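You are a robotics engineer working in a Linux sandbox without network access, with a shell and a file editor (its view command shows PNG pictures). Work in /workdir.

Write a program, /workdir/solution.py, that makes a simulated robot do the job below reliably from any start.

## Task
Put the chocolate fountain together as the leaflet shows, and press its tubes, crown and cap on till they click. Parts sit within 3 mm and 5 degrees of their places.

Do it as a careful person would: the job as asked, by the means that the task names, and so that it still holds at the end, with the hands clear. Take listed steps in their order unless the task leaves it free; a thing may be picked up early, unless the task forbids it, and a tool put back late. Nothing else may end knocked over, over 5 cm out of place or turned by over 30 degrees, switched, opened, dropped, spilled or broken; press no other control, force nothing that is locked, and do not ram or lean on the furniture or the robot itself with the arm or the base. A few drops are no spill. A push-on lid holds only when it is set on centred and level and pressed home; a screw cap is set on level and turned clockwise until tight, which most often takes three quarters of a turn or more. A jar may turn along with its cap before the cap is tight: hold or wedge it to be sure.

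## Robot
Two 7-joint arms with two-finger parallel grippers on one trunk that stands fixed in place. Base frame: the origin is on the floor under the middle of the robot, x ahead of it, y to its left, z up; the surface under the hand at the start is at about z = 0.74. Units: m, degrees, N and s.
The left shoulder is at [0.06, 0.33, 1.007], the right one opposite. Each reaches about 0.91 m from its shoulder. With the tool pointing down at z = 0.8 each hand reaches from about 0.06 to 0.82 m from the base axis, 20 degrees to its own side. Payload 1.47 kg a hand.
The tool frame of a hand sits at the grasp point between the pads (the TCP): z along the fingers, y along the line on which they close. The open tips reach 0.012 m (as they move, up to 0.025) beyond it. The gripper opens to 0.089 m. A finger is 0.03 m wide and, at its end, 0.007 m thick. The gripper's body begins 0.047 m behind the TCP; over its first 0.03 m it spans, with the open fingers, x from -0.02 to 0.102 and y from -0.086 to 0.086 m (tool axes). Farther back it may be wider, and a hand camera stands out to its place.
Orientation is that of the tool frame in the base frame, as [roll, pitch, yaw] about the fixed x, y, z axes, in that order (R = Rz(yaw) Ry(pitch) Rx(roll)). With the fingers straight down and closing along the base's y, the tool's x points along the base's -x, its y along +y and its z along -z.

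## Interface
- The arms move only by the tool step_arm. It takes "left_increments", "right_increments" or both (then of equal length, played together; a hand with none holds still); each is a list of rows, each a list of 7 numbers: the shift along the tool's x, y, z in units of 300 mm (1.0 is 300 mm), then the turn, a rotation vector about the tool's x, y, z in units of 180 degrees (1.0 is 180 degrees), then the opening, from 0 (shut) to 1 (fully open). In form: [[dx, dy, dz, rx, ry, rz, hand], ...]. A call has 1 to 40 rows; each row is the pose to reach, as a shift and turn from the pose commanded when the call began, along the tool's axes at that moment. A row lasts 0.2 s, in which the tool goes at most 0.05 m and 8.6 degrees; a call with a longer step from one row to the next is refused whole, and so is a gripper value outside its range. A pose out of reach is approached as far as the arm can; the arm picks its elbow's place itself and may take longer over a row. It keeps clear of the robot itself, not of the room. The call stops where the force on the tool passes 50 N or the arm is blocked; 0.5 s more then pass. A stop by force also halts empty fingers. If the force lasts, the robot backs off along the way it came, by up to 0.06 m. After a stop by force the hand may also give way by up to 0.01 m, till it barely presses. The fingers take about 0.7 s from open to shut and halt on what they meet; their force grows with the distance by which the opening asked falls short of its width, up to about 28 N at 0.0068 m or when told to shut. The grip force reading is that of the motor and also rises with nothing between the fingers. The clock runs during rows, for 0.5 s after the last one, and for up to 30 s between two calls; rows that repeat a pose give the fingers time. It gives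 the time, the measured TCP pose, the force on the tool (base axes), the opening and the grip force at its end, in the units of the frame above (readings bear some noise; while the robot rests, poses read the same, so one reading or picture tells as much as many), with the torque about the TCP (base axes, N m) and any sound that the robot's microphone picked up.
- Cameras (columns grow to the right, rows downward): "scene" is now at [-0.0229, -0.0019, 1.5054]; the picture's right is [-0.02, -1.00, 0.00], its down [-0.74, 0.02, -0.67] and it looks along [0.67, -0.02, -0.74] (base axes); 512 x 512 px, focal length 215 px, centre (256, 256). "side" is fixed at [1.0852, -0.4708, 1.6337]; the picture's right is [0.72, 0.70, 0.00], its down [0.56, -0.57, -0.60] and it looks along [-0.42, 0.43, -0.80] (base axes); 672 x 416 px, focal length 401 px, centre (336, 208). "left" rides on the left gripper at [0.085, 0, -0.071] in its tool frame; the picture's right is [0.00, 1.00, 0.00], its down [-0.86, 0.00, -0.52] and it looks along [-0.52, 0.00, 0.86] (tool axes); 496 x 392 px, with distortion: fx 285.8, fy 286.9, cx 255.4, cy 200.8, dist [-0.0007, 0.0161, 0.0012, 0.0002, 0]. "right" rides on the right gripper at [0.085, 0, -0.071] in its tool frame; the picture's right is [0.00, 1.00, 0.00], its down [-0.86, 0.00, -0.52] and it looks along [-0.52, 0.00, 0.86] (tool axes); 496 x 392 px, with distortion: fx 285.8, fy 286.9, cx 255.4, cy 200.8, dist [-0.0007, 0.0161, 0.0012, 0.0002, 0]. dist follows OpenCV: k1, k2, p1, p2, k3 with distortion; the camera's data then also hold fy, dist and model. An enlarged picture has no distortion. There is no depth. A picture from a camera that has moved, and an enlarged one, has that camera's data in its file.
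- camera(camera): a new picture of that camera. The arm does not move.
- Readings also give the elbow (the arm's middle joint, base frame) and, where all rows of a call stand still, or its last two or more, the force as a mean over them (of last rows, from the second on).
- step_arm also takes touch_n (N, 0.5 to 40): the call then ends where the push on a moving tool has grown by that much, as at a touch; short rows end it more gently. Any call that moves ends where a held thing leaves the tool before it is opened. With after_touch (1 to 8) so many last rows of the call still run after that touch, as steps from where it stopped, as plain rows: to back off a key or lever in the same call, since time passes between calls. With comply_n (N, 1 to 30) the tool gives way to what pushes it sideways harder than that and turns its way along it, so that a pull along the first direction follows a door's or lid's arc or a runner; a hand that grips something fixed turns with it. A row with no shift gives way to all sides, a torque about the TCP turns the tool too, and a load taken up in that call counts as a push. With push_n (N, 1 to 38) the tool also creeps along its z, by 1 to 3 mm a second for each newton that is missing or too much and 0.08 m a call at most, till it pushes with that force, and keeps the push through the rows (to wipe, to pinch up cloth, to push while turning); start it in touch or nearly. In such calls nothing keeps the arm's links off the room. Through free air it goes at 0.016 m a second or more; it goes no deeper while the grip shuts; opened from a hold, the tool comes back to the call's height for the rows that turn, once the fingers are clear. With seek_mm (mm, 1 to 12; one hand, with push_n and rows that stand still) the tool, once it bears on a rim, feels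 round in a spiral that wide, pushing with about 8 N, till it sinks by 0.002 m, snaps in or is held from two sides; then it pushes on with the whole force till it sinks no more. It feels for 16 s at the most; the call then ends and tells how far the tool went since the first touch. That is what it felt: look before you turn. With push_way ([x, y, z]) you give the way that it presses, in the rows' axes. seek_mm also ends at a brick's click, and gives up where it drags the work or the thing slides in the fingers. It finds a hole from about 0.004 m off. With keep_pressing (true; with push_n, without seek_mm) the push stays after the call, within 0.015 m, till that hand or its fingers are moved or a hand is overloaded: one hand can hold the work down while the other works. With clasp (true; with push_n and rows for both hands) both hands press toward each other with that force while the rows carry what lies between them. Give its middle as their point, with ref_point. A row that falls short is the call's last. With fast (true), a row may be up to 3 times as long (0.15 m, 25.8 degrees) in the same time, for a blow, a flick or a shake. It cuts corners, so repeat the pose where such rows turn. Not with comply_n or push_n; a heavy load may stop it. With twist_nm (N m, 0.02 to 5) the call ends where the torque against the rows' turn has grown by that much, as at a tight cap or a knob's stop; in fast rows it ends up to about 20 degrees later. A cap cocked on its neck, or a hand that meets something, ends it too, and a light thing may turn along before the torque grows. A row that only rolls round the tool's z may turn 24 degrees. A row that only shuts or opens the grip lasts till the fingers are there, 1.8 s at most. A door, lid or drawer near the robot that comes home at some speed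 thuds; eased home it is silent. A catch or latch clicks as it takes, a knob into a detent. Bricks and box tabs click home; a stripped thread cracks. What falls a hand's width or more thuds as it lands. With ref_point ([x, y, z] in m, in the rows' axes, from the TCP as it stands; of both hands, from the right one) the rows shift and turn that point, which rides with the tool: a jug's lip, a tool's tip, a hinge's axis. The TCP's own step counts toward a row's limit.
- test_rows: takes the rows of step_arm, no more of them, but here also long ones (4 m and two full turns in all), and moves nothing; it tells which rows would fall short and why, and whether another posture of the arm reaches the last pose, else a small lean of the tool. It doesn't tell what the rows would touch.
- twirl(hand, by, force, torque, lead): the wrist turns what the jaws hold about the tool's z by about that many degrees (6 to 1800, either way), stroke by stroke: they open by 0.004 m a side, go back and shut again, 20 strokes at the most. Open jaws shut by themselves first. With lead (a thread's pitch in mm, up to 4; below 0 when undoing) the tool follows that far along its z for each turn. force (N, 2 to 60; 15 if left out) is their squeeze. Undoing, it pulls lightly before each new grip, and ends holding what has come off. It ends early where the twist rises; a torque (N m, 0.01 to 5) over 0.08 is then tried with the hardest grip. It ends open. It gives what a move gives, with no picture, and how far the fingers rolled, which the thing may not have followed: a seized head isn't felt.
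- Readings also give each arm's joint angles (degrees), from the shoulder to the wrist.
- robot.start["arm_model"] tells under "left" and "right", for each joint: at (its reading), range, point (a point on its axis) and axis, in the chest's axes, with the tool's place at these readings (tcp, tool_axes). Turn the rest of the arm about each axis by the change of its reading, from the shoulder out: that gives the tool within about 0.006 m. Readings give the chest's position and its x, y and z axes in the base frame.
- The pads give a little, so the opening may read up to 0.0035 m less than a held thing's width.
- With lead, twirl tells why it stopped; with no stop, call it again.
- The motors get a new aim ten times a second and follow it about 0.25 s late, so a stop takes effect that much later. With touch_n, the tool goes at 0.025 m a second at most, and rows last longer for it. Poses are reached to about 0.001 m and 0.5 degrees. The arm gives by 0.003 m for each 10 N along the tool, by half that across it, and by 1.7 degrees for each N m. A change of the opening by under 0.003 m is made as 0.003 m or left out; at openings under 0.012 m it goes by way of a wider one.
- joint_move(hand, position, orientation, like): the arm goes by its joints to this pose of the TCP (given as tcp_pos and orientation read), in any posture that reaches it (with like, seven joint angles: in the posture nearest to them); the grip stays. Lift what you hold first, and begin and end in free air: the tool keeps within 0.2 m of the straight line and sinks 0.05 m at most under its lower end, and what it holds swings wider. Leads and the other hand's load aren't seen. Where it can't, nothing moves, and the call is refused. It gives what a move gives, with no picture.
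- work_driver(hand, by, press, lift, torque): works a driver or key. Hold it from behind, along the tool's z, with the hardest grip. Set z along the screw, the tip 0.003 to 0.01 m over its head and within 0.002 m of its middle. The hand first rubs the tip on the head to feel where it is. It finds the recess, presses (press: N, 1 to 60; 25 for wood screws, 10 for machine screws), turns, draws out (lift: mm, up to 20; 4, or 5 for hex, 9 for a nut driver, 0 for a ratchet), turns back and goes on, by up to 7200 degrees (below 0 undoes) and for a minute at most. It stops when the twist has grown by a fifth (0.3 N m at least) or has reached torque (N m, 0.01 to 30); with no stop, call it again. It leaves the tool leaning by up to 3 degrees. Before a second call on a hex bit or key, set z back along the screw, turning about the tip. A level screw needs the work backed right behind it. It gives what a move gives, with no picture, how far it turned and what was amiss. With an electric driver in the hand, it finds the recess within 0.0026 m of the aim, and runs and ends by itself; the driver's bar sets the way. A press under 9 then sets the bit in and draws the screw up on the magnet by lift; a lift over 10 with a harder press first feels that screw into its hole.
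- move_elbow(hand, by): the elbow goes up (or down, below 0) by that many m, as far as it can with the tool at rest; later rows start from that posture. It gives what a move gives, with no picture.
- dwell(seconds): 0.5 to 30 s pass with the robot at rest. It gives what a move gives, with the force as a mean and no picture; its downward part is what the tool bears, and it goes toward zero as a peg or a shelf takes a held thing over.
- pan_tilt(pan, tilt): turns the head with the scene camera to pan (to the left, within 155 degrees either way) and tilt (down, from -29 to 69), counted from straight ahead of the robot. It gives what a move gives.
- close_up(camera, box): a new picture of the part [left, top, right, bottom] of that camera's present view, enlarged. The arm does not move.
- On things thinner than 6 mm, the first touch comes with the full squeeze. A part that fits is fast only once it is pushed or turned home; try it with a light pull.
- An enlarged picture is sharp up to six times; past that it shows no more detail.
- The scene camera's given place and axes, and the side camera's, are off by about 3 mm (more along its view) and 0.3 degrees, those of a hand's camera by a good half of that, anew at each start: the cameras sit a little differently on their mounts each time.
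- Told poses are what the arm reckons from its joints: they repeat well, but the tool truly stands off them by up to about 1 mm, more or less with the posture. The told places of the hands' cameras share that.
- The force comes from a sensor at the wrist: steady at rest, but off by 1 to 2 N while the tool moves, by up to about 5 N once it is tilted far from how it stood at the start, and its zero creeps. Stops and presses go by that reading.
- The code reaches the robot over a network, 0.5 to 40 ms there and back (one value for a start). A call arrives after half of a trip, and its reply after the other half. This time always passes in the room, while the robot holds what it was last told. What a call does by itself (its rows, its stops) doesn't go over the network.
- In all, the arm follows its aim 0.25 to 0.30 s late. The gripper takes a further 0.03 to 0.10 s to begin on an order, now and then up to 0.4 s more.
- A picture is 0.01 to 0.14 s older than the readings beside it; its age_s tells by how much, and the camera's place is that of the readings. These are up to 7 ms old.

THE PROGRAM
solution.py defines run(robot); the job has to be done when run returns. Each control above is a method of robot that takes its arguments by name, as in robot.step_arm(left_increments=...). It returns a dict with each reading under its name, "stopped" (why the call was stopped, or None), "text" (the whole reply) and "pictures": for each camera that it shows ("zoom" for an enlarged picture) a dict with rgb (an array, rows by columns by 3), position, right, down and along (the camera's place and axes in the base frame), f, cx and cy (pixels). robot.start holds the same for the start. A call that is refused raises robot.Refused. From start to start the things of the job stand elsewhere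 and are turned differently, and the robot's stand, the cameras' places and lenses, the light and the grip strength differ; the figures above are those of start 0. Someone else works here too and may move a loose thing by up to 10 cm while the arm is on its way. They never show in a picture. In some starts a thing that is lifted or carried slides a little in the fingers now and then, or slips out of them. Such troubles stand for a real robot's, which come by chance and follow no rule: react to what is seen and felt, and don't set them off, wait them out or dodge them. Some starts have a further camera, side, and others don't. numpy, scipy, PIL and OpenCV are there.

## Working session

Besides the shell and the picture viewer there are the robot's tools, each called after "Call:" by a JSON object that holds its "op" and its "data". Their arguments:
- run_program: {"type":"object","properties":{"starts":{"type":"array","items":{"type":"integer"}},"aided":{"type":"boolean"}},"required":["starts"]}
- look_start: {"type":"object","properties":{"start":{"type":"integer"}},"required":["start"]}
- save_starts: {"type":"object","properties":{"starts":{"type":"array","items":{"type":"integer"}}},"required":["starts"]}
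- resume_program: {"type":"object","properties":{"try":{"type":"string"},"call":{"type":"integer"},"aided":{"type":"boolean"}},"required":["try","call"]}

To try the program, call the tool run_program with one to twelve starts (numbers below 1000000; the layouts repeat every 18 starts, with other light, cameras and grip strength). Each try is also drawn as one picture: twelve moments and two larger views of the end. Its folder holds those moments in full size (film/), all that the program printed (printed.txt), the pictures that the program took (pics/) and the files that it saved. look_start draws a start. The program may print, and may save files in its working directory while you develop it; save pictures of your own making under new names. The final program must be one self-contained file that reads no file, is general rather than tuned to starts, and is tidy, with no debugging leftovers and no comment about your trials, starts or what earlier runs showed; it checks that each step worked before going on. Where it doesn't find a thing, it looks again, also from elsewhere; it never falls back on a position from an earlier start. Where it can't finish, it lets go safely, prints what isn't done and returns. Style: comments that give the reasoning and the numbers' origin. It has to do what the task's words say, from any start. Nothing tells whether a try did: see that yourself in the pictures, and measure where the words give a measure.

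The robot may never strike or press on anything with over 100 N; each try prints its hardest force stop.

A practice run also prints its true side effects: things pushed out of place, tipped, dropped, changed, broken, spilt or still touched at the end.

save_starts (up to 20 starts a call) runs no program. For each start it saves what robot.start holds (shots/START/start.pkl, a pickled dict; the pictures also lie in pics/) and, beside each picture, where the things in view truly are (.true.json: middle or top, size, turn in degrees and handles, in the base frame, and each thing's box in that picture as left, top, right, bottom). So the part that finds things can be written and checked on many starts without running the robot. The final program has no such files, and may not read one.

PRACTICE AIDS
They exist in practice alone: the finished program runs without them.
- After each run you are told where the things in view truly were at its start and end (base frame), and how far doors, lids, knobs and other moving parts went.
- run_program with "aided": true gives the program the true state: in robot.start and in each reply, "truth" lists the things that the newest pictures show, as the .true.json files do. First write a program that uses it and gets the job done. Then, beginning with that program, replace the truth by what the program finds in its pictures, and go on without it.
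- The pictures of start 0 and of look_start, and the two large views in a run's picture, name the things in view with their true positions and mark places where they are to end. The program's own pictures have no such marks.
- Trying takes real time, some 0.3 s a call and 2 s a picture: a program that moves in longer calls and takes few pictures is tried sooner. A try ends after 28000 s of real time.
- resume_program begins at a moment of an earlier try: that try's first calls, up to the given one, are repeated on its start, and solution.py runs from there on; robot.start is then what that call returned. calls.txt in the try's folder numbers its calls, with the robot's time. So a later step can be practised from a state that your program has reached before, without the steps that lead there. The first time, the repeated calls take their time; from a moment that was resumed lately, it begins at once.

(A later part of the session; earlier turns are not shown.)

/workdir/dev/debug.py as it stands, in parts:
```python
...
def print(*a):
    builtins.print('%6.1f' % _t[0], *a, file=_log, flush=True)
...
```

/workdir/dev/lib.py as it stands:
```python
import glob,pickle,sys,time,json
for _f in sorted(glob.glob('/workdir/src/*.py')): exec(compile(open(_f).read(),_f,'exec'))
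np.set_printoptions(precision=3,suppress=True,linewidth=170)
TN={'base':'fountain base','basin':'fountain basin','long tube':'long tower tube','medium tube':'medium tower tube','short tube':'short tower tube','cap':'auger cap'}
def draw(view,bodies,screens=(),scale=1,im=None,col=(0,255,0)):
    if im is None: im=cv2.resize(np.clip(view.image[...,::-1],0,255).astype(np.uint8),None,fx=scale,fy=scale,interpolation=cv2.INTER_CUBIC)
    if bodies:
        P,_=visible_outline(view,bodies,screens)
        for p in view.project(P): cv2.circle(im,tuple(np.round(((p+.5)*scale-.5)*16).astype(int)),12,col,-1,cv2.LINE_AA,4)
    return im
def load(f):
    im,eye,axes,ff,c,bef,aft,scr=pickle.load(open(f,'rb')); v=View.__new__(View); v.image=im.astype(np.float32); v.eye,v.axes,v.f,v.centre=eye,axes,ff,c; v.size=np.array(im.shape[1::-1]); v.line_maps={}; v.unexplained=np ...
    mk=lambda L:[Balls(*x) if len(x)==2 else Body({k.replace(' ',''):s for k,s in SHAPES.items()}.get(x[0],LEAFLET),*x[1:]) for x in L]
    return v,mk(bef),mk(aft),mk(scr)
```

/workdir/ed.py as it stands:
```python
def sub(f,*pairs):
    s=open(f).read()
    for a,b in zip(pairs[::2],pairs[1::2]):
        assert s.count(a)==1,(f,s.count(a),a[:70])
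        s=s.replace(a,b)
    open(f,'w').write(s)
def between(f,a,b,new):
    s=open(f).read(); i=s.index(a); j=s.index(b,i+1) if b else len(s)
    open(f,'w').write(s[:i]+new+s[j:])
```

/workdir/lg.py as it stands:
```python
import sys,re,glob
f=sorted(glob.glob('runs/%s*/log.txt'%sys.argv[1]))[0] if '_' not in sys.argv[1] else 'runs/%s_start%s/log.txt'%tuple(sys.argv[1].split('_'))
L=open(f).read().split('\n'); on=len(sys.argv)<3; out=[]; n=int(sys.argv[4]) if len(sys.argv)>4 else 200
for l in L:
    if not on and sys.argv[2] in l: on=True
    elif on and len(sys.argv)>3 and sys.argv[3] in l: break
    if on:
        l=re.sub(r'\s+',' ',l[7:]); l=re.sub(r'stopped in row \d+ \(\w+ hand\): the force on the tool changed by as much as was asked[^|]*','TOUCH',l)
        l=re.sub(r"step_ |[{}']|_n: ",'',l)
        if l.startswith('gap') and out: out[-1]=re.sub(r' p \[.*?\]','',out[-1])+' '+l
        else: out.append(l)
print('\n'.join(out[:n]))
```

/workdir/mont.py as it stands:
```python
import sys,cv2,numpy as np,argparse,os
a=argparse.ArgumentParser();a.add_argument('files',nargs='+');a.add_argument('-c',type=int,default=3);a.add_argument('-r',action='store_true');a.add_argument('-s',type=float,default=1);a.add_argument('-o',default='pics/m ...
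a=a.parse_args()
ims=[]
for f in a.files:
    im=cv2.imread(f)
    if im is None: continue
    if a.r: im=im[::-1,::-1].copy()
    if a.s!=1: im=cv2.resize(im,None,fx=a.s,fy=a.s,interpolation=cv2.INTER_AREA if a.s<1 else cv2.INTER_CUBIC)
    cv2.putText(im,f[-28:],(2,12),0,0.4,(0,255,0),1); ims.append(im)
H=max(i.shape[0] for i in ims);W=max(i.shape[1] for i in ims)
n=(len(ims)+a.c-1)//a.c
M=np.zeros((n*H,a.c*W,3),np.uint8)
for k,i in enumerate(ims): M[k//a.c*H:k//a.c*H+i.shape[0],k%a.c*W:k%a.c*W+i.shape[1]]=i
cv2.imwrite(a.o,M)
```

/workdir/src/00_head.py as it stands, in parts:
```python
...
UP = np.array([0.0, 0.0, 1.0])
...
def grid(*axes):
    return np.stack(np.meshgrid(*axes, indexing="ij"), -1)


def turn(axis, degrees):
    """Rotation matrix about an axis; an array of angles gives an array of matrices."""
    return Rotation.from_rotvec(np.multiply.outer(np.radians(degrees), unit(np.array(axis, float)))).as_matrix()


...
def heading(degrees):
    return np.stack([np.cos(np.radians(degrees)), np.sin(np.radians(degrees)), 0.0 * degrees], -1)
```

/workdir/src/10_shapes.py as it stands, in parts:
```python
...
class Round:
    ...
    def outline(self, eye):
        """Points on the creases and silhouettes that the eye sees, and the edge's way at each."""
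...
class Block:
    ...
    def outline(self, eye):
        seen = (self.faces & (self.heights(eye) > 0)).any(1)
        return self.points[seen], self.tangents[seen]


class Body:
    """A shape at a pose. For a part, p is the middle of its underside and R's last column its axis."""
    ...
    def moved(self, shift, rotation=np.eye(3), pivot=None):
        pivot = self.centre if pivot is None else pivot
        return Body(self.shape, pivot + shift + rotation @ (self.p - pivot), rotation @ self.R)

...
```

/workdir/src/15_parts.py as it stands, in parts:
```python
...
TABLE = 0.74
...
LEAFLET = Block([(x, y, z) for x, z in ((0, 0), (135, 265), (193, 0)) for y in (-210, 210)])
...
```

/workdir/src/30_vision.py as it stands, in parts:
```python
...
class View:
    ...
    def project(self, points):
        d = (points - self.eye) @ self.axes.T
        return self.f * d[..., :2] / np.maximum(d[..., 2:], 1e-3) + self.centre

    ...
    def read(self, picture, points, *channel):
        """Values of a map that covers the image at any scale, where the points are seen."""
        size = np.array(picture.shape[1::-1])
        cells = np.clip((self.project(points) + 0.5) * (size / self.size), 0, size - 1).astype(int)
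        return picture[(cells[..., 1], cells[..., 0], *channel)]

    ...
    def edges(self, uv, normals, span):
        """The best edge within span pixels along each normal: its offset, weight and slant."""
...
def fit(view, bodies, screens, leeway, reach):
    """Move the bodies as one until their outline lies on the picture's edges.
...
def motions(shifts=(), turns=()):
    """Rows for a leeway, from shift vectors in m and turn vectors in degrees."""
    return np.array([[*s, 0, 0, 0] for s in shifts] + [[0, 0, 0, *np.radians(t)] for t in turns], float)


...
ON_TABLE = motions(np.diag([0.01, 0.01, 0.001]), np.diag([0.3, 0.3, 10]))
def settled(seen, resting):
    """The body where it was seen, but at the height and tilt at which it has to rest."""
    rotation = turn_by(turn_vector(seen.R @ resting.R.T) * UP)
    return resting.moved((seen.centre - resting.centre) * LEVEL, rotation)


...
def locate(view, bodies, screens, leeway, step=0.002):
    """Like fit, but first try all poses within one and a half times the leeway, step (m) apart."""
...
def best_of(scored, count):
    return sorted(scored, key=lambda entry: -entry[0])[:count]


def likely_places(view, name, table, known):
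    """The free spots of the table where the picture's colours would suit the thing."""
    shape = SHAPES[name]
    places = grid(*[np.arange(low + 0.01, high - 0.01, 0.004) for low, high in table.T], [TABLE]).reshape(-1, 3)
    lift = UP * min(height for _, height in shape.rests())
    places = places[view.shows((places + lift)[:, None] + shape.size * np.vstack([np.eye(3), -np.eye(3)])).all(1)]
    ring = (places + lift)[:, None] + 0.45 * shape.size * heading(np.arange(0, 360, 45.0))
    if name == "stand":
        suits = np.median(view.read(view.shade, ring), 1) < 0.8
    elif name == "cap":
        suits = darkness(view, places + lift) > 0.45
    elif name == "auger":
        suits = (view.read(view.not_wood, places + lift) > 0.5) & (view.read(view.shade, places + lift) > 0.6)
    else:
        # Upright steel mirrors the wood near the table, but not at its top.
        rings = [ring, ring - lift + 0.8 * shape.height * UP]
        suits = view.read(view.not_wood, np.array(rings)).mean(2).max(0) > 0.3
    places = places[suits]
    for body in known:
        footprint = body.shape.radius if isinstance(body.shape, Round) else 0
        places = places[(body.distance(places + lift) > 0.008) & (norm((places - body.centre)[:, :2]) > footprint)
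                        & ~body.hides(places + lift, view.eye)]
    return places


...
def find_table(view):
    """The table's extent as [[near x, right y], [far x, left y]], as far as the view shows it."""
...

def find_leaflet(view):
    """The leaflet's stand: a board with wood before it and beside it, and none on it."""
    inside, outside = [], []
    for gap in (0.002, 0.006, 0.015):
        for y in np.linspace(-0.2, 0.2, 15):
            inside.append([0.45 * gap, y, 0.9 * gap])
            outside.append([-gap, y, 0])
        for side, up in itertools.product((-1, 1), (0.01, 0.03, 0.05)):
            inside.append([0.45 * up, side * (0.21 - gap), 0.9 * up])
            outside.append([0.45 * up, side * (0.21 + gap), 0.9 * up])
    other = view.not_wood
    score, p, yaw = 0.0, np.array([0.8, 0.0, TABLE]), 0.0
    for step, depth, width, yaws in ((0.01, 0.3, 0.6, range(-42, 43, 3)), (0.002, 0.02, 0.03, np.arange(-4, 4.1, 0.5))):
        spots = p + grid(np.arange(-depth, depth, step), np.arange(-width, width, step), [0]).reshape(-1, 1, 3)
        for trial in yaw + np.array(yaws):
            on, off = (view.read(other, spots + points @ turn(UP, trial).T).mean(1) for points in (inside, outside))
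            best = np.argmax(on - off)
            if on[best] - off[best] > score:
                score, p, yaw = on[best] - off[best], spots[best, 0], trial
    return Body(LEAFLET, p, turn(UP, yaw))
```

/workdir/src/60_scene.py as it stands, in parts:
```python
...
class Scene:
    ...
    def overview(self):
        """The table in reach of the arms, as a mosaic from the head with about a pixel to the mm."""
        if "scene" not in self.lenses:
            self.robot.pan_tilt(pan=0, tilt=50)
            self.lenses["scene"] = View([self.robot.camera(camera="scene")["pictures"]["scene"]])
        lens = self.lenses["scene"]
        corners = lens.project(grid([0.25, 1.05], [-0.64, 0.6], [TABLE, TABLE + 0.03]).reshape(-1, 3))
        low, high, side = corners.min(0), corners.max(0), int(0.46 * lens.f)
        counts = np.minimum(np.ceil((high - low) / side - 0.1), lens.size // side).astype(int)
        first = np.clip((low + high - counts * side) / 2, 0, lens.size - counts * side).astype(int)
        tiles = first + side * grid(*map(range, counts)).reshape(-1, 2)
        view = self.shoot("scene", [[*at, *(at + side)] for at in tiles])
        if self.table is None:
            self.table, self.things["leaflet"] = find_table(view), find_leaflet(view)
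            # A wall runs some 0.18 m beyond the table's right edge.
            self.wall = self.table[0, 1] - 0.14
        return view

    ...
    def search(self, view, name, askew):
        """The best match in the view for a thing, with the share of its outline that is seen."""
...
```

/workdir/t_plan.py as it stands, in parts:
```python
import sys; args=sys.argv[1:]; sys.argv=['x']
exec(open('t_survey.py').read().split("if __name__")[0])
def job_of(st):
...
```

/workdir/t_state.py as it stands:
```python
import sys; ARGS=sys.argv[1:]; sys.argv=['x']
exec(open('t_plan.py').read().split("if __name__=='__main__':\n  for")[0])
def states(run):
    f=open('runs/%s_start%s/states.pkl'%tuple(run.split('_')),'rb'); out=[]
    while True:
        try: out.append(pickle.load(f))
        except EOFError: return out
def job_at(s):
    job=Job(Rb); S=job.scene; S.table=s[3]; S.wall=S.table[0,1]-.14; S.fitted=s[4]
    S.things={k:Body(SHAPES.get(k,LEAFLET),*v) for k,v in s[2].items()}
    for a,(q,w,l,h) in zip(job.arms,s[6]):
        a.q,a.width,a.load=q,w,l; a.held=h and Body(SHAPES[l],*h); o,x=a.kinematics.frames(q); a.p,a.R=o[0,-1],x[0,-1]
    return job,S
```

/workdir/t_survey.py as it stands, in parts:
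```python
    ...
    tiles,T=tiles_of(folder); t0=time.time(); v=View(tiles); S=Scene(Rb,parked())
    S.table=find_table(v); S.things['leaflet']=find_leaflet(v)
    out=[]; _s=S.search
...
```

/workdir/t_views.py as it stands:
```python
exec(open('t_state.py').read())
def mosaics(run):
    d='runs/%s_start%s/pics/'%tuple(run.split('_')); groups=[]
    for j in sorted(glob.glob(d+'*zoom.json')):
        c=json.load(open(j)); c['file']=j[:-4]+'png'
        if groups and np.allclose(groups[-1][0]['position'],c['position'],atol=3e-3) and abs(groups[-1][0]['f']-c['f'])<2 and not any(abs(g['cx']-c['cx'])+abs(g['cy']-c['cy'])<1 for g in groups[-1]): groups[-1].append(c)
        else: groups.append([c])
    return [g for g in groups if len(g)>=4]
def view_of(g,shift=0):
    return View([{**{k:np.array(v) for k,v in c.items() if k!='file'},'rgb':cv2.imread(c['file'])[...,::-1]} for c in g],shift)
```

View /workdir/pics/m.png

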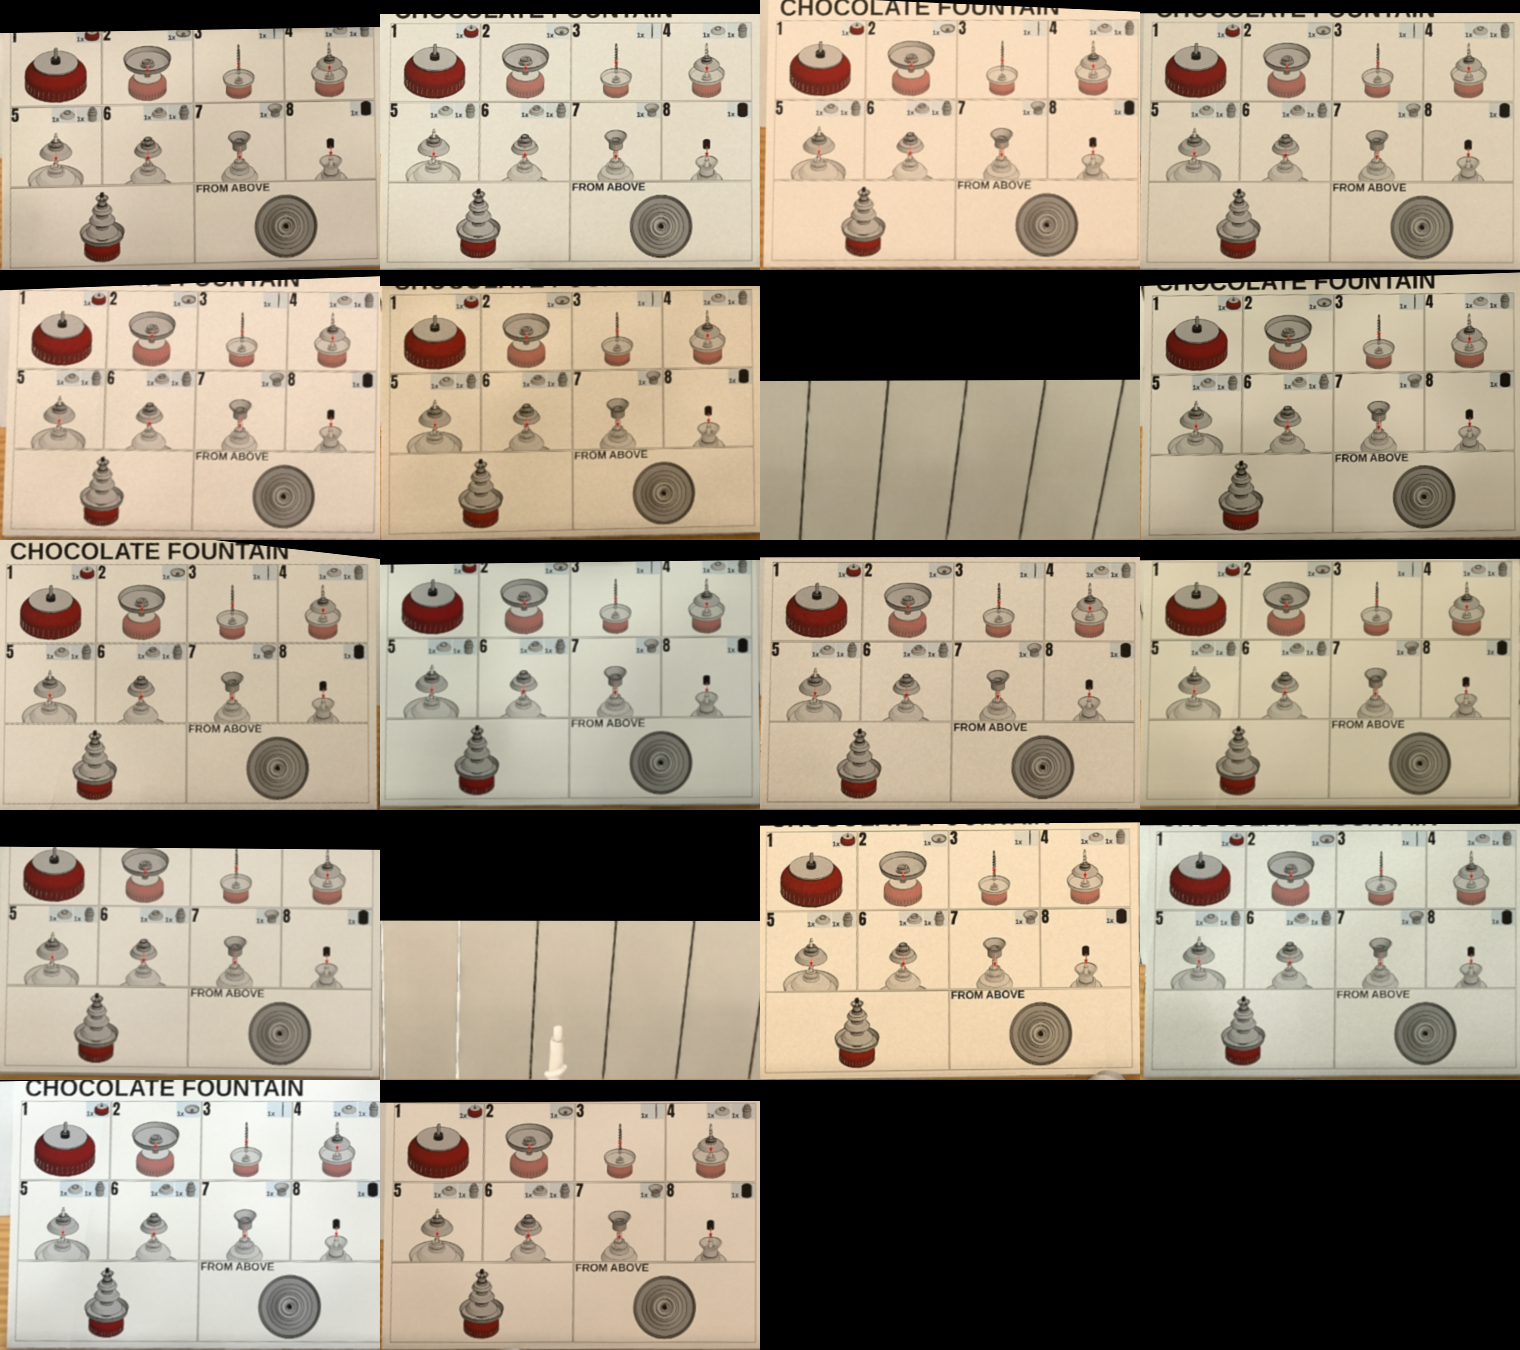

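```bash
cd /workdir && python3 mont.py -c 1 -s 0.6 $(ls runs/029_start222/v*survey.jpg | head -1) $(ls runs/031_start229/v*survey.jpg | head -1); cat > t_x.py <<'EOF'
exec(open('t_views.py').read())
for d in sorted(glob.glob('runs/0[23]*/states.pkl')):
    run=d[5:8]+'_'+d.split('start')[1].split('/')[0]
    s=states(run)
    if len(s)<2 or 'leaflet' not in s[1][2]: continue
    p,R=s[1][2]['leaflet']; print(run,int(run[4:])%18,p[:2],'%.0f'%np.degrees(np.arctan2(R[1,0],R[0,0])),s[1][3].ravel())
EOF
python3 t_x.py | sort -k2 -n
```

```text
026_216 0 [0.882 0.24 ] -0 [ 0.245 -0.65   1.095  0.65 ]
027_216 0 [0.882 0.24 ] 0 [ 0.245 -0.65   1.095  0.65 ]
030_216 0 [0.88 0.24] -0 [ 0.245 -0.65   1.095  0.65 ]
031_234 0 [0.866 0.234] -2 [ 0.24  -0.65   1.095  0.64 ]
026_217 1 [0.838 0.214] 0 [ 0.2   -0.695  1.055  0.595]
027_217 1 [0.838 0.214] 0 [ 0.2   -0.695  1.055  0.595]
029_217 1 [0.84  0.216] 0 [ 0.2   -0.695  1.055  0.595]
026_218 2 [0.812 0.36 ] 6 [ 0.195 -0.555  1.065  0.745]
027_218 2 [0.812 0.36 ] 6 [ 0.195 -0.555  1.065  0.745]
030_218 2 [0.814 0.36 ] 6 [ 0.195 -0.555  1.065  0.745]
031_218 2 [0.812 0.36 ] 6 [ 0.195 -0.555  1.065  0.745]
031_236 2 [0.808 0.362] 6 [ 0.2   -0.545  1.055  0.745]
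026_219 3 [0.84  0.268] -2 [ 0.205 -0.65   1.06   0.635]
027_219 3 [ 1.064 -0.434] 0 [ 0.205 -0.65   1.06   0.635]
031_237 3 [0.834 0.266] 0 [ 0.19  -0.65   1.05   0.645]
027_220 4 [0.832 0.382] -4 [ 0.2   -0.595  1.055  0.695]
030_220 4 [0.832 0.38 ] -4 [ 0.195 -0.595  1.055  0.695]
031_238 4 [0.832 0.372] -4 [ 0.195 -0.605  1.055  0.69 ]
027_221 5 [0.84  0.266] 0 [ 0.2   -0.595  1.05   0.695]
030_221 5 [0.84  0.266] 0 [ 0.195 -0.595  1.05   0.695]
025_204 6 [0.81  0.268] -2 [ 0.2   -0.545  1.045  0.74 ]
029_222 6 [ 1.06  -0.332] -0 [ 0.195 -0.555  1.055  0.745]
029_223 7 [0.82  0.206] -4 [ 0.195 -0.69   1.04   0.595]
025_206 8 [0.804 0.328] 16 [ 0.2   -0.59   1.055  0.7  ]
029_224 8 [0.8   0.332] 14 [ 0.195 -0.59   1.045  0.7  ]
029_225 9 [0.86 0.19] -2 [ 0.2   -0.745  1.065  0.555]
025_208 10 [0.84 0.27] -1 [ 0.2   -0.655  1.065  0.64 ]
029_226 10 [0.834 0.272] 0 [ 0.19  -0.645  1.05   0.65 ]
029_227 11 [0.852 0.37 ] -0 [ 0.2  -0.54  1.05  0.74]
025_210 12 [0.884 0.17 ] -4 [ 0.245 -0.745  1.095  0.54 ]
029_228 12 [0.904 0.176] 1 [ 0.25  -0.745  1.095  0.555]
025_211 13 [ 1.054 -0.376] 0 [ 0.2   -0.585  1.05   0.7  ]
031_229 13 [ 1.062 -0.158] 0 [ 0.195 -0.595  1.06   0.7  ]
025_212 14 [ 1.05 -0.28] 0 [ 0.195 -0.745  1.05   0.545]
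031_230 14 [0.836 0.146] -1 [ 0.195 -0.75   1.055  0.55 ]
025_213 15 [0.838 0.272] 0 [ 0.19  -0.645  1.055  0.65 ]
031_231 15 [0.838 0.27 ] -0 [ 0.195 -0.645  1.055  0.645]
025_214 16 [0.796 0.352] -3 [ 0.195 -0.595  1.06   0.7  ]
031_232 16 [0.798 0.342] -2 [ 0.195 -0.61   1.065  0.69 ]
025_215 17 [0.846 0.22 ] 0 [ 0.195 -0.695  1.05   0.6  ]
031_233 17 [0.85  0.214] -0 [ 0.2   -0.7    1.055  0.595]
```

View /workdir/pics/m.png

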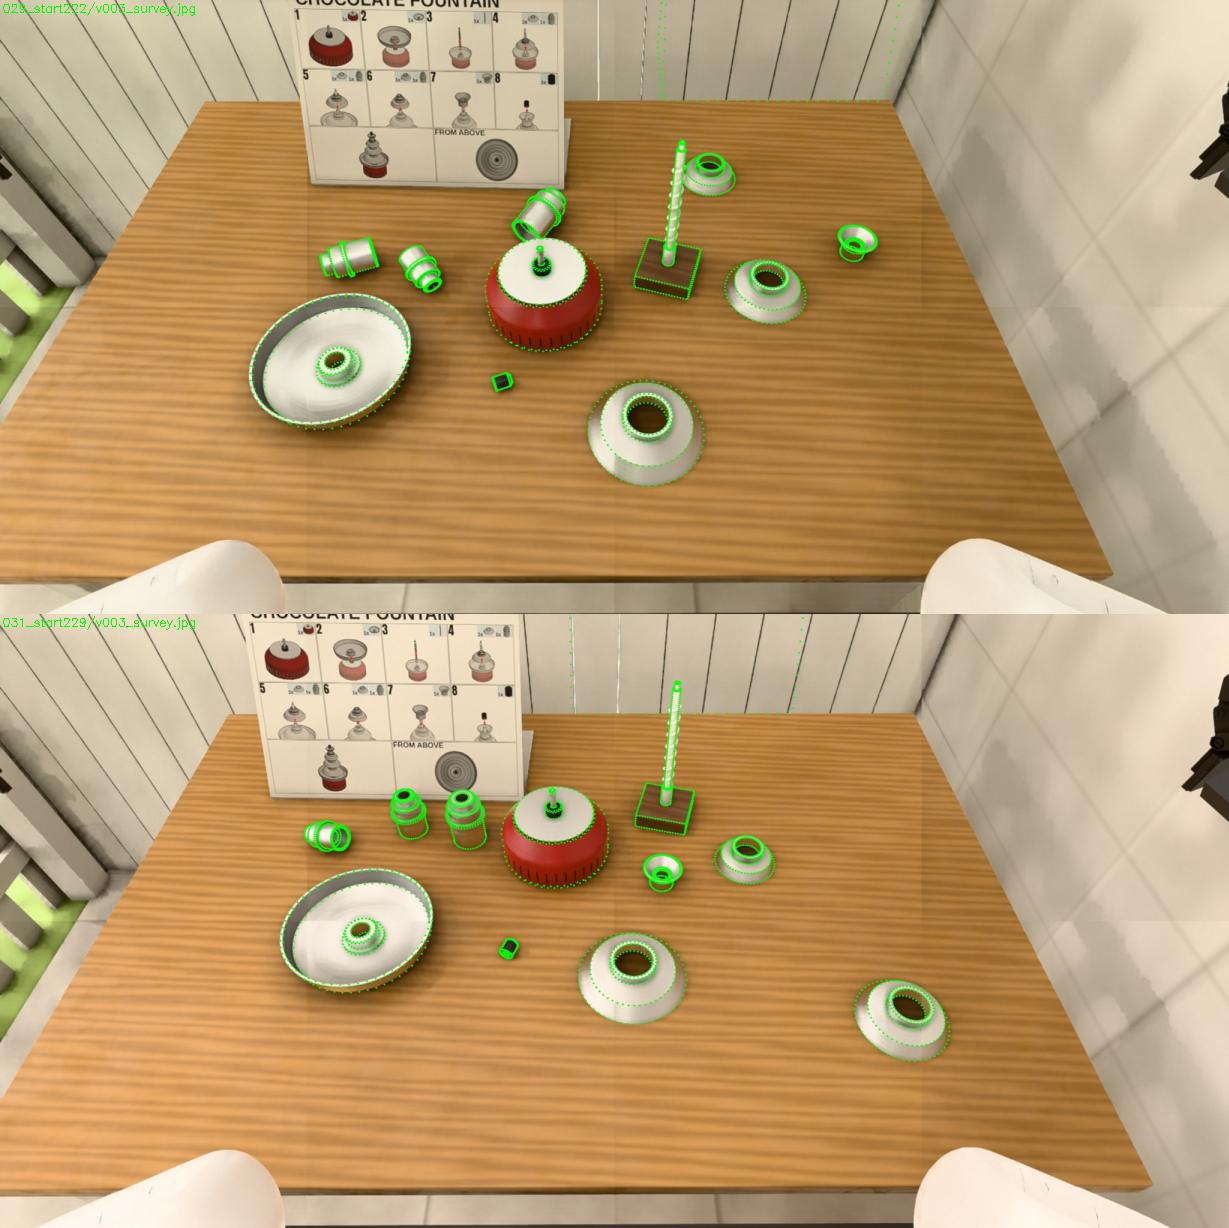

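```bash
cd /workdir && cat > e_.py <<'EOF'
from ed import *
between('src/30_vision.py','def find_leaflet(',None,'''def find_leaflet(view, table):
    """The leaflet's stand: a board with wood before it and beside it, and none on it."""
    inside, outside = [], []
    for gap in (0.002, 0.006, 0.015):
        for y in np.linspace(-0.2, 0.2, 15):
            inside.append([0.5 * gap, y, gap])
            outside.append([-gap, y, 0])
        for side, up in itertools.product((-1, 1), (0.01, 0.03, 0.05)):
            inside.append([0.5 * up, side * (0.21 - gap), up])
            outside.append([0.5 * up, side * (0.21 + gap), up])
    # The table's own edges would look the same, so the search keeps away from them.
    spots, guesses = table_spots(table, 0.08, 0.01), []
    for R in turn(UP, np.arange(-42, 43, 2)):
        on, off = (view.read(view.not_wood, spots[:, None] + points @ R.T).mean(1) for points in (inside, outside))
        guesses.append(((on - off).max(), Body(LEAFLET, spots[np.argmax(on - off)], R)))
    guess = best_of(guesses, 1)[0][1]
    (seen,), _ = fit(view, [guess], [], ON_TABLE, 0.01)
    return settled(seen, guess)
''')
sub('src/30_vision.py','''    places = grid(*[np.arange(low + 0.01, high - 0.01, 0.004) for low, high in table.T], [TABLE]).reshape(-1, 3)
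''','''    places = table_spots(table, 0.01, 0.004)
''','''def likely_places(''','''def table_spots(table, margin, step):
    """Points all over the table, step apart and at least margin from its edges."""
    return grid(*[np.arange(low + margin, high - margin, step) for low, high in table.T], [TABLE]).reshape(-1, 3)


def likely_places(''')
sub('src/60_scene.py','''            self.table, self.things["leaflet"] = find_table(view), find_leaflet(view)
''','''            self.table = find_table(view)
            self.things["leaflet"] = find_leaflet(view, self.table)
''')
sub('t_survey.py','find_leaflet(v)','find_leaflet(v,S.table)')
EOF
python3 e_.py; cat > t_x.py <<'EOF'
exec(open('t_views.py').read())
for d in sorted(glob.glob('runs/0[123]*/states.pkl')):
    run=d[5:8]+'_'+d.split('start')[1].split('/')[0]
    if run[:3] not in ('018','019','025','027','029','031'): continue
    v=view_of(mosaics(run)[0]); t=time.time(); b=find_leaflet(v,find_table(v)); p,R=b.p,b.R
    print(int(run[4:])%18,'%.0f %.0f %.1f'%(*p[:2]*1000,np.degrees(np.arctan2(R[1,0],R[0,0]))),'%.0fs;'%(time.time()-t))
EOF
python3 t_x.py | sort -k1 -n | awk '{if($1!=p)printf "\n"; p=$1; printf "%s ",$0}'
```

```text
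0 860 232 1.1 2s; 0 881 241 1.3 2s; 0 884 236 0.8 2s; 
1 839 216 0.8 2s; 1 841 216 0.1 2s; 1 842 215 0.5 2s; 1 844 211 1.2 2s; 
2 807 360 8.7 2s; 2 809 363 5.4 2s; 2 814 361 8.6 2s; 2 816 359 5.5 2s; 2 816 359 5.5 2s; 
3 843 265 2.1 2s; 3 845 278 -0.7 2s; 3 848 274 -0.3 2s; 
4 832 378 -4.6 2s; 4 834 379 -4.8 2s; 4 836 372 -5.1 2s; 
5 849 264 2.9 2s; 5 854 266 3.0 2s; 
6 815 269 -1.9 2s; 6 815 269 -1.9 2s; 6 817 263 1.8 2s; 
7 825 211 -4.0 2s; 7 836 198 -1.9 2s; 
8 802 331 14.5 2s; 8 805 328 14.9 2s; 8 805 328 15.0 2s; 
9 846 180 -1.2 2s; 9 863 188 -0.4 2s; 
10 842 279 -0.3 2s; 10 846 278 -2.4 2s; 10 847 277 -2.1 2s; 
11 846 374 0.4 2s; 11 858 372 -0.2 2s; 
12 890 168 -1.5 2s; 12 901 172 1.3 2s; 
13 819 338 -1.2 2s; 13 822 334 -1.1 2s; 
14 837 146 -0.5 2s; 14 841 144 0.3 2s; 
15 842 268 0.3 2s; 15 844 268 2.5 2s; 
16 800 340 -2.3 2s; 16 801 350 -2.2 2s; 
17 848 227 -3.9 2s; 17 852 212 -0.1 2s; 
```

```bash
cd /workdir && cat > t_x.py <<'EOF'
exec(open('t_views.py').read())
out=[]
for run in ['027_216','031_234','029_225','019_207','029_227','029_228']:
    v=view_of(mosaics(run)[0]); b=find_leaflet(v,find_table(v)); im=draw(v,[b])
    for p in v.project(b.outline(v.eye)[0]): cv2.circle(im,tuple(p.round().astype(int).tolist()),2,(255,0,0),-1)
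    u,w=v.project(b.p).astype(int); im=cv2.copyMakeBorder(im,200,0,0,0,0); out.append(im[w+200-280:w+240,u-290:u+290])
cv2.imwrite('pics/m.png',np.vstack([np.hstack(out[i:i+2]) for i in range(0,6,2)]))
EOF
python3 t_x.py
```

```text
(no output)
```

View /workdir/pics/m.png

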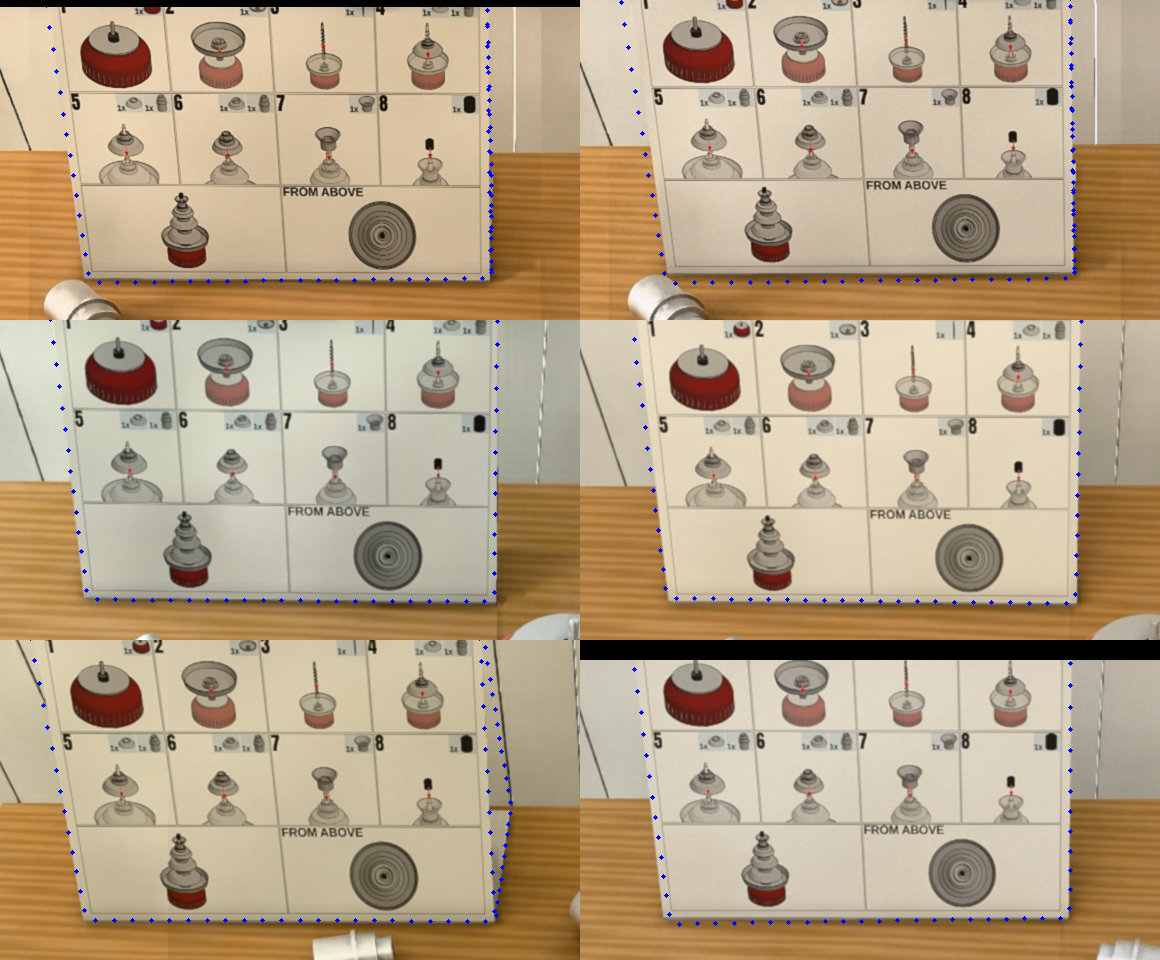

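```bash
cd /workdir && cat > t_x.py <<'EOF'
exec(open('t_views.py').read())
import re
for d in sorted(glob.glob('runs/029*')+glob.glob('runs/031*')):
    L=open(d+'/log.txt').read().split('\n'); part=None; o=[]
    for l in L:
        m=re.search(r'== put (.*)',l)
        if m: part=m.group(1); last=None; n=0
        if part and "'touch_n': 3" in l or 'seek' in l: last=l; n+=1
        if part and ('== press' in l or '== let_go' in l):
            if last: o.append('%s%d%s'%(part[:2]+part.split()[-1][:2],n,'S' if 'seek' in last else '' if 'stopped' in last else ' NOTOUCH'))
            part=None
    print(d[5:],' '.join(o))
rng=np.random.default_rng(0)
for f in sorted(glob.glob('runs/031_start23[03]/v*fountain_error*.jpg')):
    v,b,a,s=load(f.split('_fountain')[0]+'.pkl')
    if v.eye[2]<1.4: continue
    e=heading(rng.uniform(0,360))*rng.uniform(.01,.1); b=[x.moved(e) for x in a]; t=time.time()
    r,sh=locate(v,b,s,motions(np.diag([.08,.08,.001])),.08/25)
    print(len(a),(e*1000).round(),'%.2f'%sh,((r[0].p-a[0].p)*1000).round(1),'%.1fs'%(time.time()-t))
EOF
python3 t_x.py
```

```text
029_start217 baba2 auau1 lotu1 lati3S metu3S meti1 shtu1 smti1 crcr2 caca1
029_start222 baba1 auau3S lotu1 lati1 metu1 meti1 shtu2 smti1 crcr1 caca1
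029_start223 baba1 auau4 lotu1 lati1 metu1 meti1 shtu1 smti1 crcr1 caca1
029_start224 baba1 auau2 lotu1 lati2 metu1 meti1 shtu2 smti1 crcr2 caca1
029_start225 baba1 auau3S lotu1 lati3S metu1 meti1 shtu1 smti1 crcr1 caca1
029_start226 baba1 auau1 lotu1 lati1 metu1 meti1 shtu1 smti1 crcr1 caca1
029_start227 baba2 auau3 lotu1 lati1 metu1 meti1 shtu1 smti1 crcr1 caca1
029_start228 baba1 auau1 lotu1 lati1 metu1 meti3 shtu1 smti1 crcr1 caca1
031_start218 baba1 NOTOUCH auau1 lotu1 lati1 metu2 meti1 shtu2 smti1 crcr1 caca1
031_start229 baba3S auau1 lotu1 lati1 metu1 meti1 shtu1 smti1 crcr1 caca1
031_start230 baba3S auau1 NOTOUCH lotu1 lati1 metu1 meti1 shtu1 smti1 crcr1 caca1
031_start231 baba1 auau1 lotu1 lati1 metu1 meti1 shtu1 smti1 crcr1 caca1
031_start232 baba1 auau3 lotu1 lati1 metu1 meti3S shtu2 smti1 crcr1 caca1
031_start233 baba1 auau1 lotu1 lati1 metu2 meti1 shtu1 smti1 crcr1 caca1
031_start234 baba1 auau1 lotu1 lati1 metu3 meti1 shtu1 smti1 crcr1 caca1
031_start236 baba1 auau2 lotu1 lati1 metu2 meti1 shtu1 smti1 crcr1 caca1
031_start237 baba1 auau1 lotu1 lati1 metu1 meti1 shtu1 smti1 crcr1 caca1
031_start238 baba1 auau1 lotu1 lati1 metu1 meti1 shtu1 smti1 crcr1 caca1
1 [-22. -26.   0.] 0.75 [-0.3  0.1  0.4] 0.1s
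1 [11.  3.  0.] 0.75 [ 0.3 -0.1 -0.5] 0.1s
2 [ 36. -85.   0.] 0.78 [-0.5  0.1  0.6] 0.1s
2 [-59. -47.   0.] 0.75 [-0.5  0.1  0.6] 0.1s
3 [-91. -25.   0.] 0.78 [-0.6  0.1  0.7] 0.1s
4 [ 4. -9.  0.] 0.84 [-0.5  0.1  0.6] 0.2s
5 [  8. -10.   0.] 0.86 [-0.6  0.1  0.7] 0.2s
6 [ -3. -26.   0.] 0.84 [-0.6  0.1  0.7] 0.2s
7 [ 38. -44.   0.] 0.86 [-0.7  0.2  0.8] 0.3s
8 [-15.  46.   0.] 0.87 [-0.6  0.2  0.7] 0.3s
9 [21.  4.  0.] 0.80 [-0.7  0.2  0.8] 0.4s
1 [-33. -60.   0.] 0.70 [ 0.4 -0.  -0.6] 0.1s
1 [-33. -30.   0.] 0.69 [ 0.5  0.  -0.8] 0.1s
2 [98. -2.  0.] 0.74 [ 0.  -0.  -0.1] 0.1s
2 [-27. -63.   0.] 0.71 [-0.  0.  0.] 0.1s
3 [-17. -42.   0.] 0.77 [-0.  0.  0.] 0.1s
4 [50. 56.  0.] 0.81 [ 0.  0. -0.] 0.2s
5 [-37.  -6.   0.] 0.82 [ 0.  0. -0.] 0.2s
6 [-90.   8.   0.] 0.78 [ 0. -0. -0.] 0.2s
7 [ 39. -17.   0.] 0.82 [ 0. -0. -0.] 0.3s
8 [-35. -17.   0.] 0.82 [ 0.1 -0.  -0.1] 0.3s
9 [-34. -23.   0.] 0.78 [ 0. -0. -0.] 0.4s
```

```bash
cd /workdir && python3 lg.py 031_218 'put basin' 'let_go' 30 | tail -4 | cut -c1-150;  python3 lg.py 031_230 'put auger' 'let_go' 60 | tail -5 | cut -c1-150; awk 'length>120{print FILENAME": "FNR": "length}' src/*.py; python3 -m pyflakes --version; python3 -m pycodestyle --version; python3 --version; cat > t_x.py <<'EOF'
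import ast,re,glob
s=''.join(open(f).read() for f in sorted(glob.glob('src/*.py'))); t=ast.parse(s)
names=[n.name for n in ast.walk(t) if isinstance(n,(ast.FunctionDef,ast.ClassDef))]+[x.id for n in t.body if isinstance(n,ast.Assign) for x in n.targets if isinstance(x,ast.Name)]
print([n for n in names if len(re.findall(r'\b%s\b'%n,s))<2])
attrs={n.attr for n in ast.walk(t) if isinstance(n,ast.Attribute) and isinstance(n.ctx,ast.Store)}-{n.attr for n in ast.walk(t) if isinstance(n,ast.Attribute) and isinstance(n.ctx,ast.Load)}; print(attrs)
for f in ast.walk(t):
    if isinstance(f,ast.FunctionDef):
        st={n.id for n in ast.walk(f) if isinstance(n,ast.Name) and isinstance(n.ctx,ast.Store)}|{a.arg for a in f.args.args}; ld={n.id for n in ast.walk(f) if isinstance(n,ast.Name) and isinstance(n.ctx,ast.Load)}
        if st-ld-{'_'}: print(f.name,st-ld-{'_'})
print([f.name for f in ast.walk(t) if isinstance(f,(ast.FunctionDef,ast.ClassDef)) and not ast.get_docstring(f) and f.end_lineno-f.lineno>3])
EOF
python3 t_x.py
```

```text
 v16 fountain_error base share 0.11 n 16 shift [-0.3 2.5 0.3] turn 0.0
#47 l [-0.2 0.3 8.3] touch_n: 5 p [415.1 177.8 881.0] F [-0.1 0.0 -2.6] w 42.9 
#48 l [0.2 -0.7 8.1] touch_n: 5 p [415.2 176.8 872.0] F [0.1 0.0 -2.6] w 42.9 
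#49 l [-0.1 0.3 21.1] touch_n: 3 p [415.7 177.1 852.8] F [-0.4 -0.2 0.0] w 42.9 
 v49 match auger share 0.36 n 100 shift [1.0 -1.0 -0.1] turn 0.4
 v50 fountain_error base share 0.74 n 155 shift [0.1 0.6 -3.0] turn 0.0
#80 r [5.9 0.5 5.6] touch_n: 5 p [508.7 -109.1 951.4] F [0.8 0.8 3.2] w 17.6 
#81 r [6.2 -0.6 4.7] touch_n: 5 p [507.4 -107.8 943.7] F [0.8 0.9 3.3] w 17.6 
#82 r [26.6 -0.1 27.1] touch_n: 3 p [507.4 -107.8 907.4] F [0.4 0.7 5.4] w 17.6 
src/30_vision.py: 71: 121
src/30_vision.py: 77: 127
src/40_arm.py: 11: 126
src/40_arm.py: 44: 123
src/40_arm.py: 113: 122
Python 3.13.15
['run']
set()
let_go {'self'}
['may_hide', 'Job', 'run', '__init__', '__init__', 'hides', 'hides', '__init__', '__init__', '__init__', 'note', '__init__', '__init__', 'auger_on', '__init__', 'set_down', 'put', 'install', 'empty_hands', 'assemble', 'free']
python3.13: No module named pyflakes
python3.13: No module named pycodestyle
```

```bash
cd /workdir && cat > t_x.py <<'EOF'
import re,glob,collections
R=collections.defaultdict(list)
for d in sorted(glob.glob('runs/029*')+glob.glob('runs/031*')):
    L=open(d+'/log.txt').read().split('\n'); cur=None
    for l in L:
        m=re.search(r'v(\d+) (match|see_on_fountain|measure|calibrate) (\w+) share (\S+)',l)
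        key=m and int(m.group(1)) and (m.group(2),m.group(3))
        if cur and key!=cur[0]: R[cur[0]].append((cur[1],d[-3:]+'v'+cur[2])); cur=None; after=key
        else: after=None
        if key and not (after and key[0]=='measure'):
            cur=[key,max(float(m.group(4)),cur[1] if cur else 0),m.group(1)]
for k in sorted(R):
    v=sorted(R[k]); print(k,len(v),'med',v[len(v)//2][0],v[:4])
EOF
python3 t_x.py
```

```text
('calibrate', 'x') 36 med 0.7 [(0.52, '231v2'), (0.53, '218v1'), (0.59, '228v1'), (0.64, '222v2')]
('match', 'auger') 56 med 0.65 [(0.44, '222v60'), (0.48, '222v38'), (0.48, '222v49'), (0.49, '227v44')]
('match', 'basin') 57 med 0.78 [(0.71, '218v11'), (0.71, '227v15'), (0.73, '223v14'), (0.73, '226v11')]
('match', 'cap') 60 med 0.77 [(0.51, '225v160'), (0.52, '232v165'), (0.52, '234v11'), (0.54, '222v163')]
('match', 'crown') 54 med 0.77 [(0.68, '222v149'), (0.68, '227v167'), (0.69, '224v147'), (0.7, '223v151')]
('match', 'largetier') 56 med 0.76 [(0.62, '229v78'), (0.68, '217v92'), (0.68, '225v79'), (0.69, '234v82')]
('match', 'longtube') 58 med 0.74 [(0.29, '223v56'), (0.58, '234v73'), (0.61, '232v62'), (0.62, '227v63')]
('match', 'mediumtier') 56 med 0.74 [(0.37, '226v107'), (0.61, '232v115'), (0.62, '232v109'), (0.64, '229v108')]
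('match', 'mediumtube') 56 med 0.79 [(0.59, '222v97'), (0.6, '222v106'), (0.61, '222v101'), (0.61, '230v98')]
('match', 'shorttube') 55 med 0.82 [(0.73, '227v132'), (0.76, '222v127'), (0.77, '222v131'), (0.79, '224v122')]
('match', 'smalltier') 55 med 0.76 [(0.6, '218v133'), (0.67, '218v136'), (0.68, '218v125'), (0.69, '223v137')]
('measure', 'auger') 36 med 0.6 [(0.47, '227v25'), (0.48, '222v18'), (0.48, '222v19'), (0.5, '225v19')]
('measure', 'basin') 40 med 0.86 [(0.08, '236v8'), (0.8, '227v12'), (0.81, '225v6'), (0.81, '227v13')]
('measure', 'cap') 54 med 0.74 [(0.49, '224v52'), (0.56, '222v160'), (0.57, '222v161'), (0.57, '225v157')]
('measure', 'crown') 38 med 0.9 [(0.81, '218v139'), (0.83, '222v147'), (0.86, '225v144'), (0.86, '227v159')]
('measure', 'largetier') 38 med 0.89 [(0.68, '218v69'), (0.76, '227v76'), (0.77, '231v70'), (0.78, '229v71')]
('measure', 'longtube') 42 med 0.75 [(0.61, '225v60'), (0.62, '224v53'), (0.63, '225v59'), (0.64, '229v54')]
('measure', 'mediumtier') 42 med 0.92 [(0.28, '226v101'), (0.78, '225v108'), (0.83, '224v99'), (0.83, '226v110')]
('measure', 'mediumtube') 38 med 0.72 [(0.55, '223v90'), (0.57, '227v101'), (0.58, '230v85'), (0.6, '223v89')]
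('measure', 'shorttube') 43 med 0.75 [(0.51, '227v128'), (0.64, '227v129'), (0.67, '229v114'), (0.67, '233v52')]
('measure', 'smalltier') 38 med 0.91 [(0.82, '233v127'), (0.83, '231v126'), (0.83, '232v135'), (0.84, '232v134')]
('see_on_fountain', 'auger') 18 med 0.54 [(0.33, '218v50'), (0.38, '222v61'), (0.42, '227v57'), (0.47, '225v58')]
('see_on_fountain', 'basin') 18 med 0.87 [(0.8, '222v17'), (0.82, '223v17'), (0.83, '224v17'), (0.83, '227v23')]
('see_on_fountain', 'cap') 18 med 0.57 [(0.43, '227v183'), (0.44, '236v158'), (0.47, '224v162'), (0.47, '231v164')]
('see_on_fountain', 'crown') 18 med 0.85 [(0.76, '225v153'), (0.77, '222v156'), (0.8, '224v149'), (0.8, '229v150')]
('see_on_fountain', 'largetier') 18 med 0.83 [(0.73, '225v89'), (0.75, '227v86'), (0.76, '222v90'), (0.76, '223v88')]
('see_on_fountain', 'longtube') 18 med 0.83 [(0.59, '225v75'), (0.72, '234v75'), (0.74, '238v67'), (0.77, '224v68')]
('see_on_fountain', 'mediumtier') 18 med 0.86 [(0.74, '222v119'), (0.74, '225v117'), (0.77, '238v107'), (0.82, '232v116')]
('see_on_fountain', 'mediumtube') 18 med 0.74 [(0.63, '232v100'), (0.66, '223v105'), (0.67, '225v106'), (0.67, '233v98')]
('see_on_fountain', 'shorttube') 18 med 0.74 [(0.61, '230v125'), (0.62, '222v133'), (0.64, '229v127'), (0.66, '217v140')]
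('see_on_fountain', 'smalltier') 18 med 0.91 [(0.71, '222v145'), (0.71, '225v142'), (0.78, '229v139'), (0.8, '224v135')]
```

```bash
cd /workdir && python3 mont.py -c 3 -s 0.5 runs/031_start218/v050*.jpg runs/029_start222/v061*.jpg runs/030_start220/v067*.jpg
```

```text
(no output)
```

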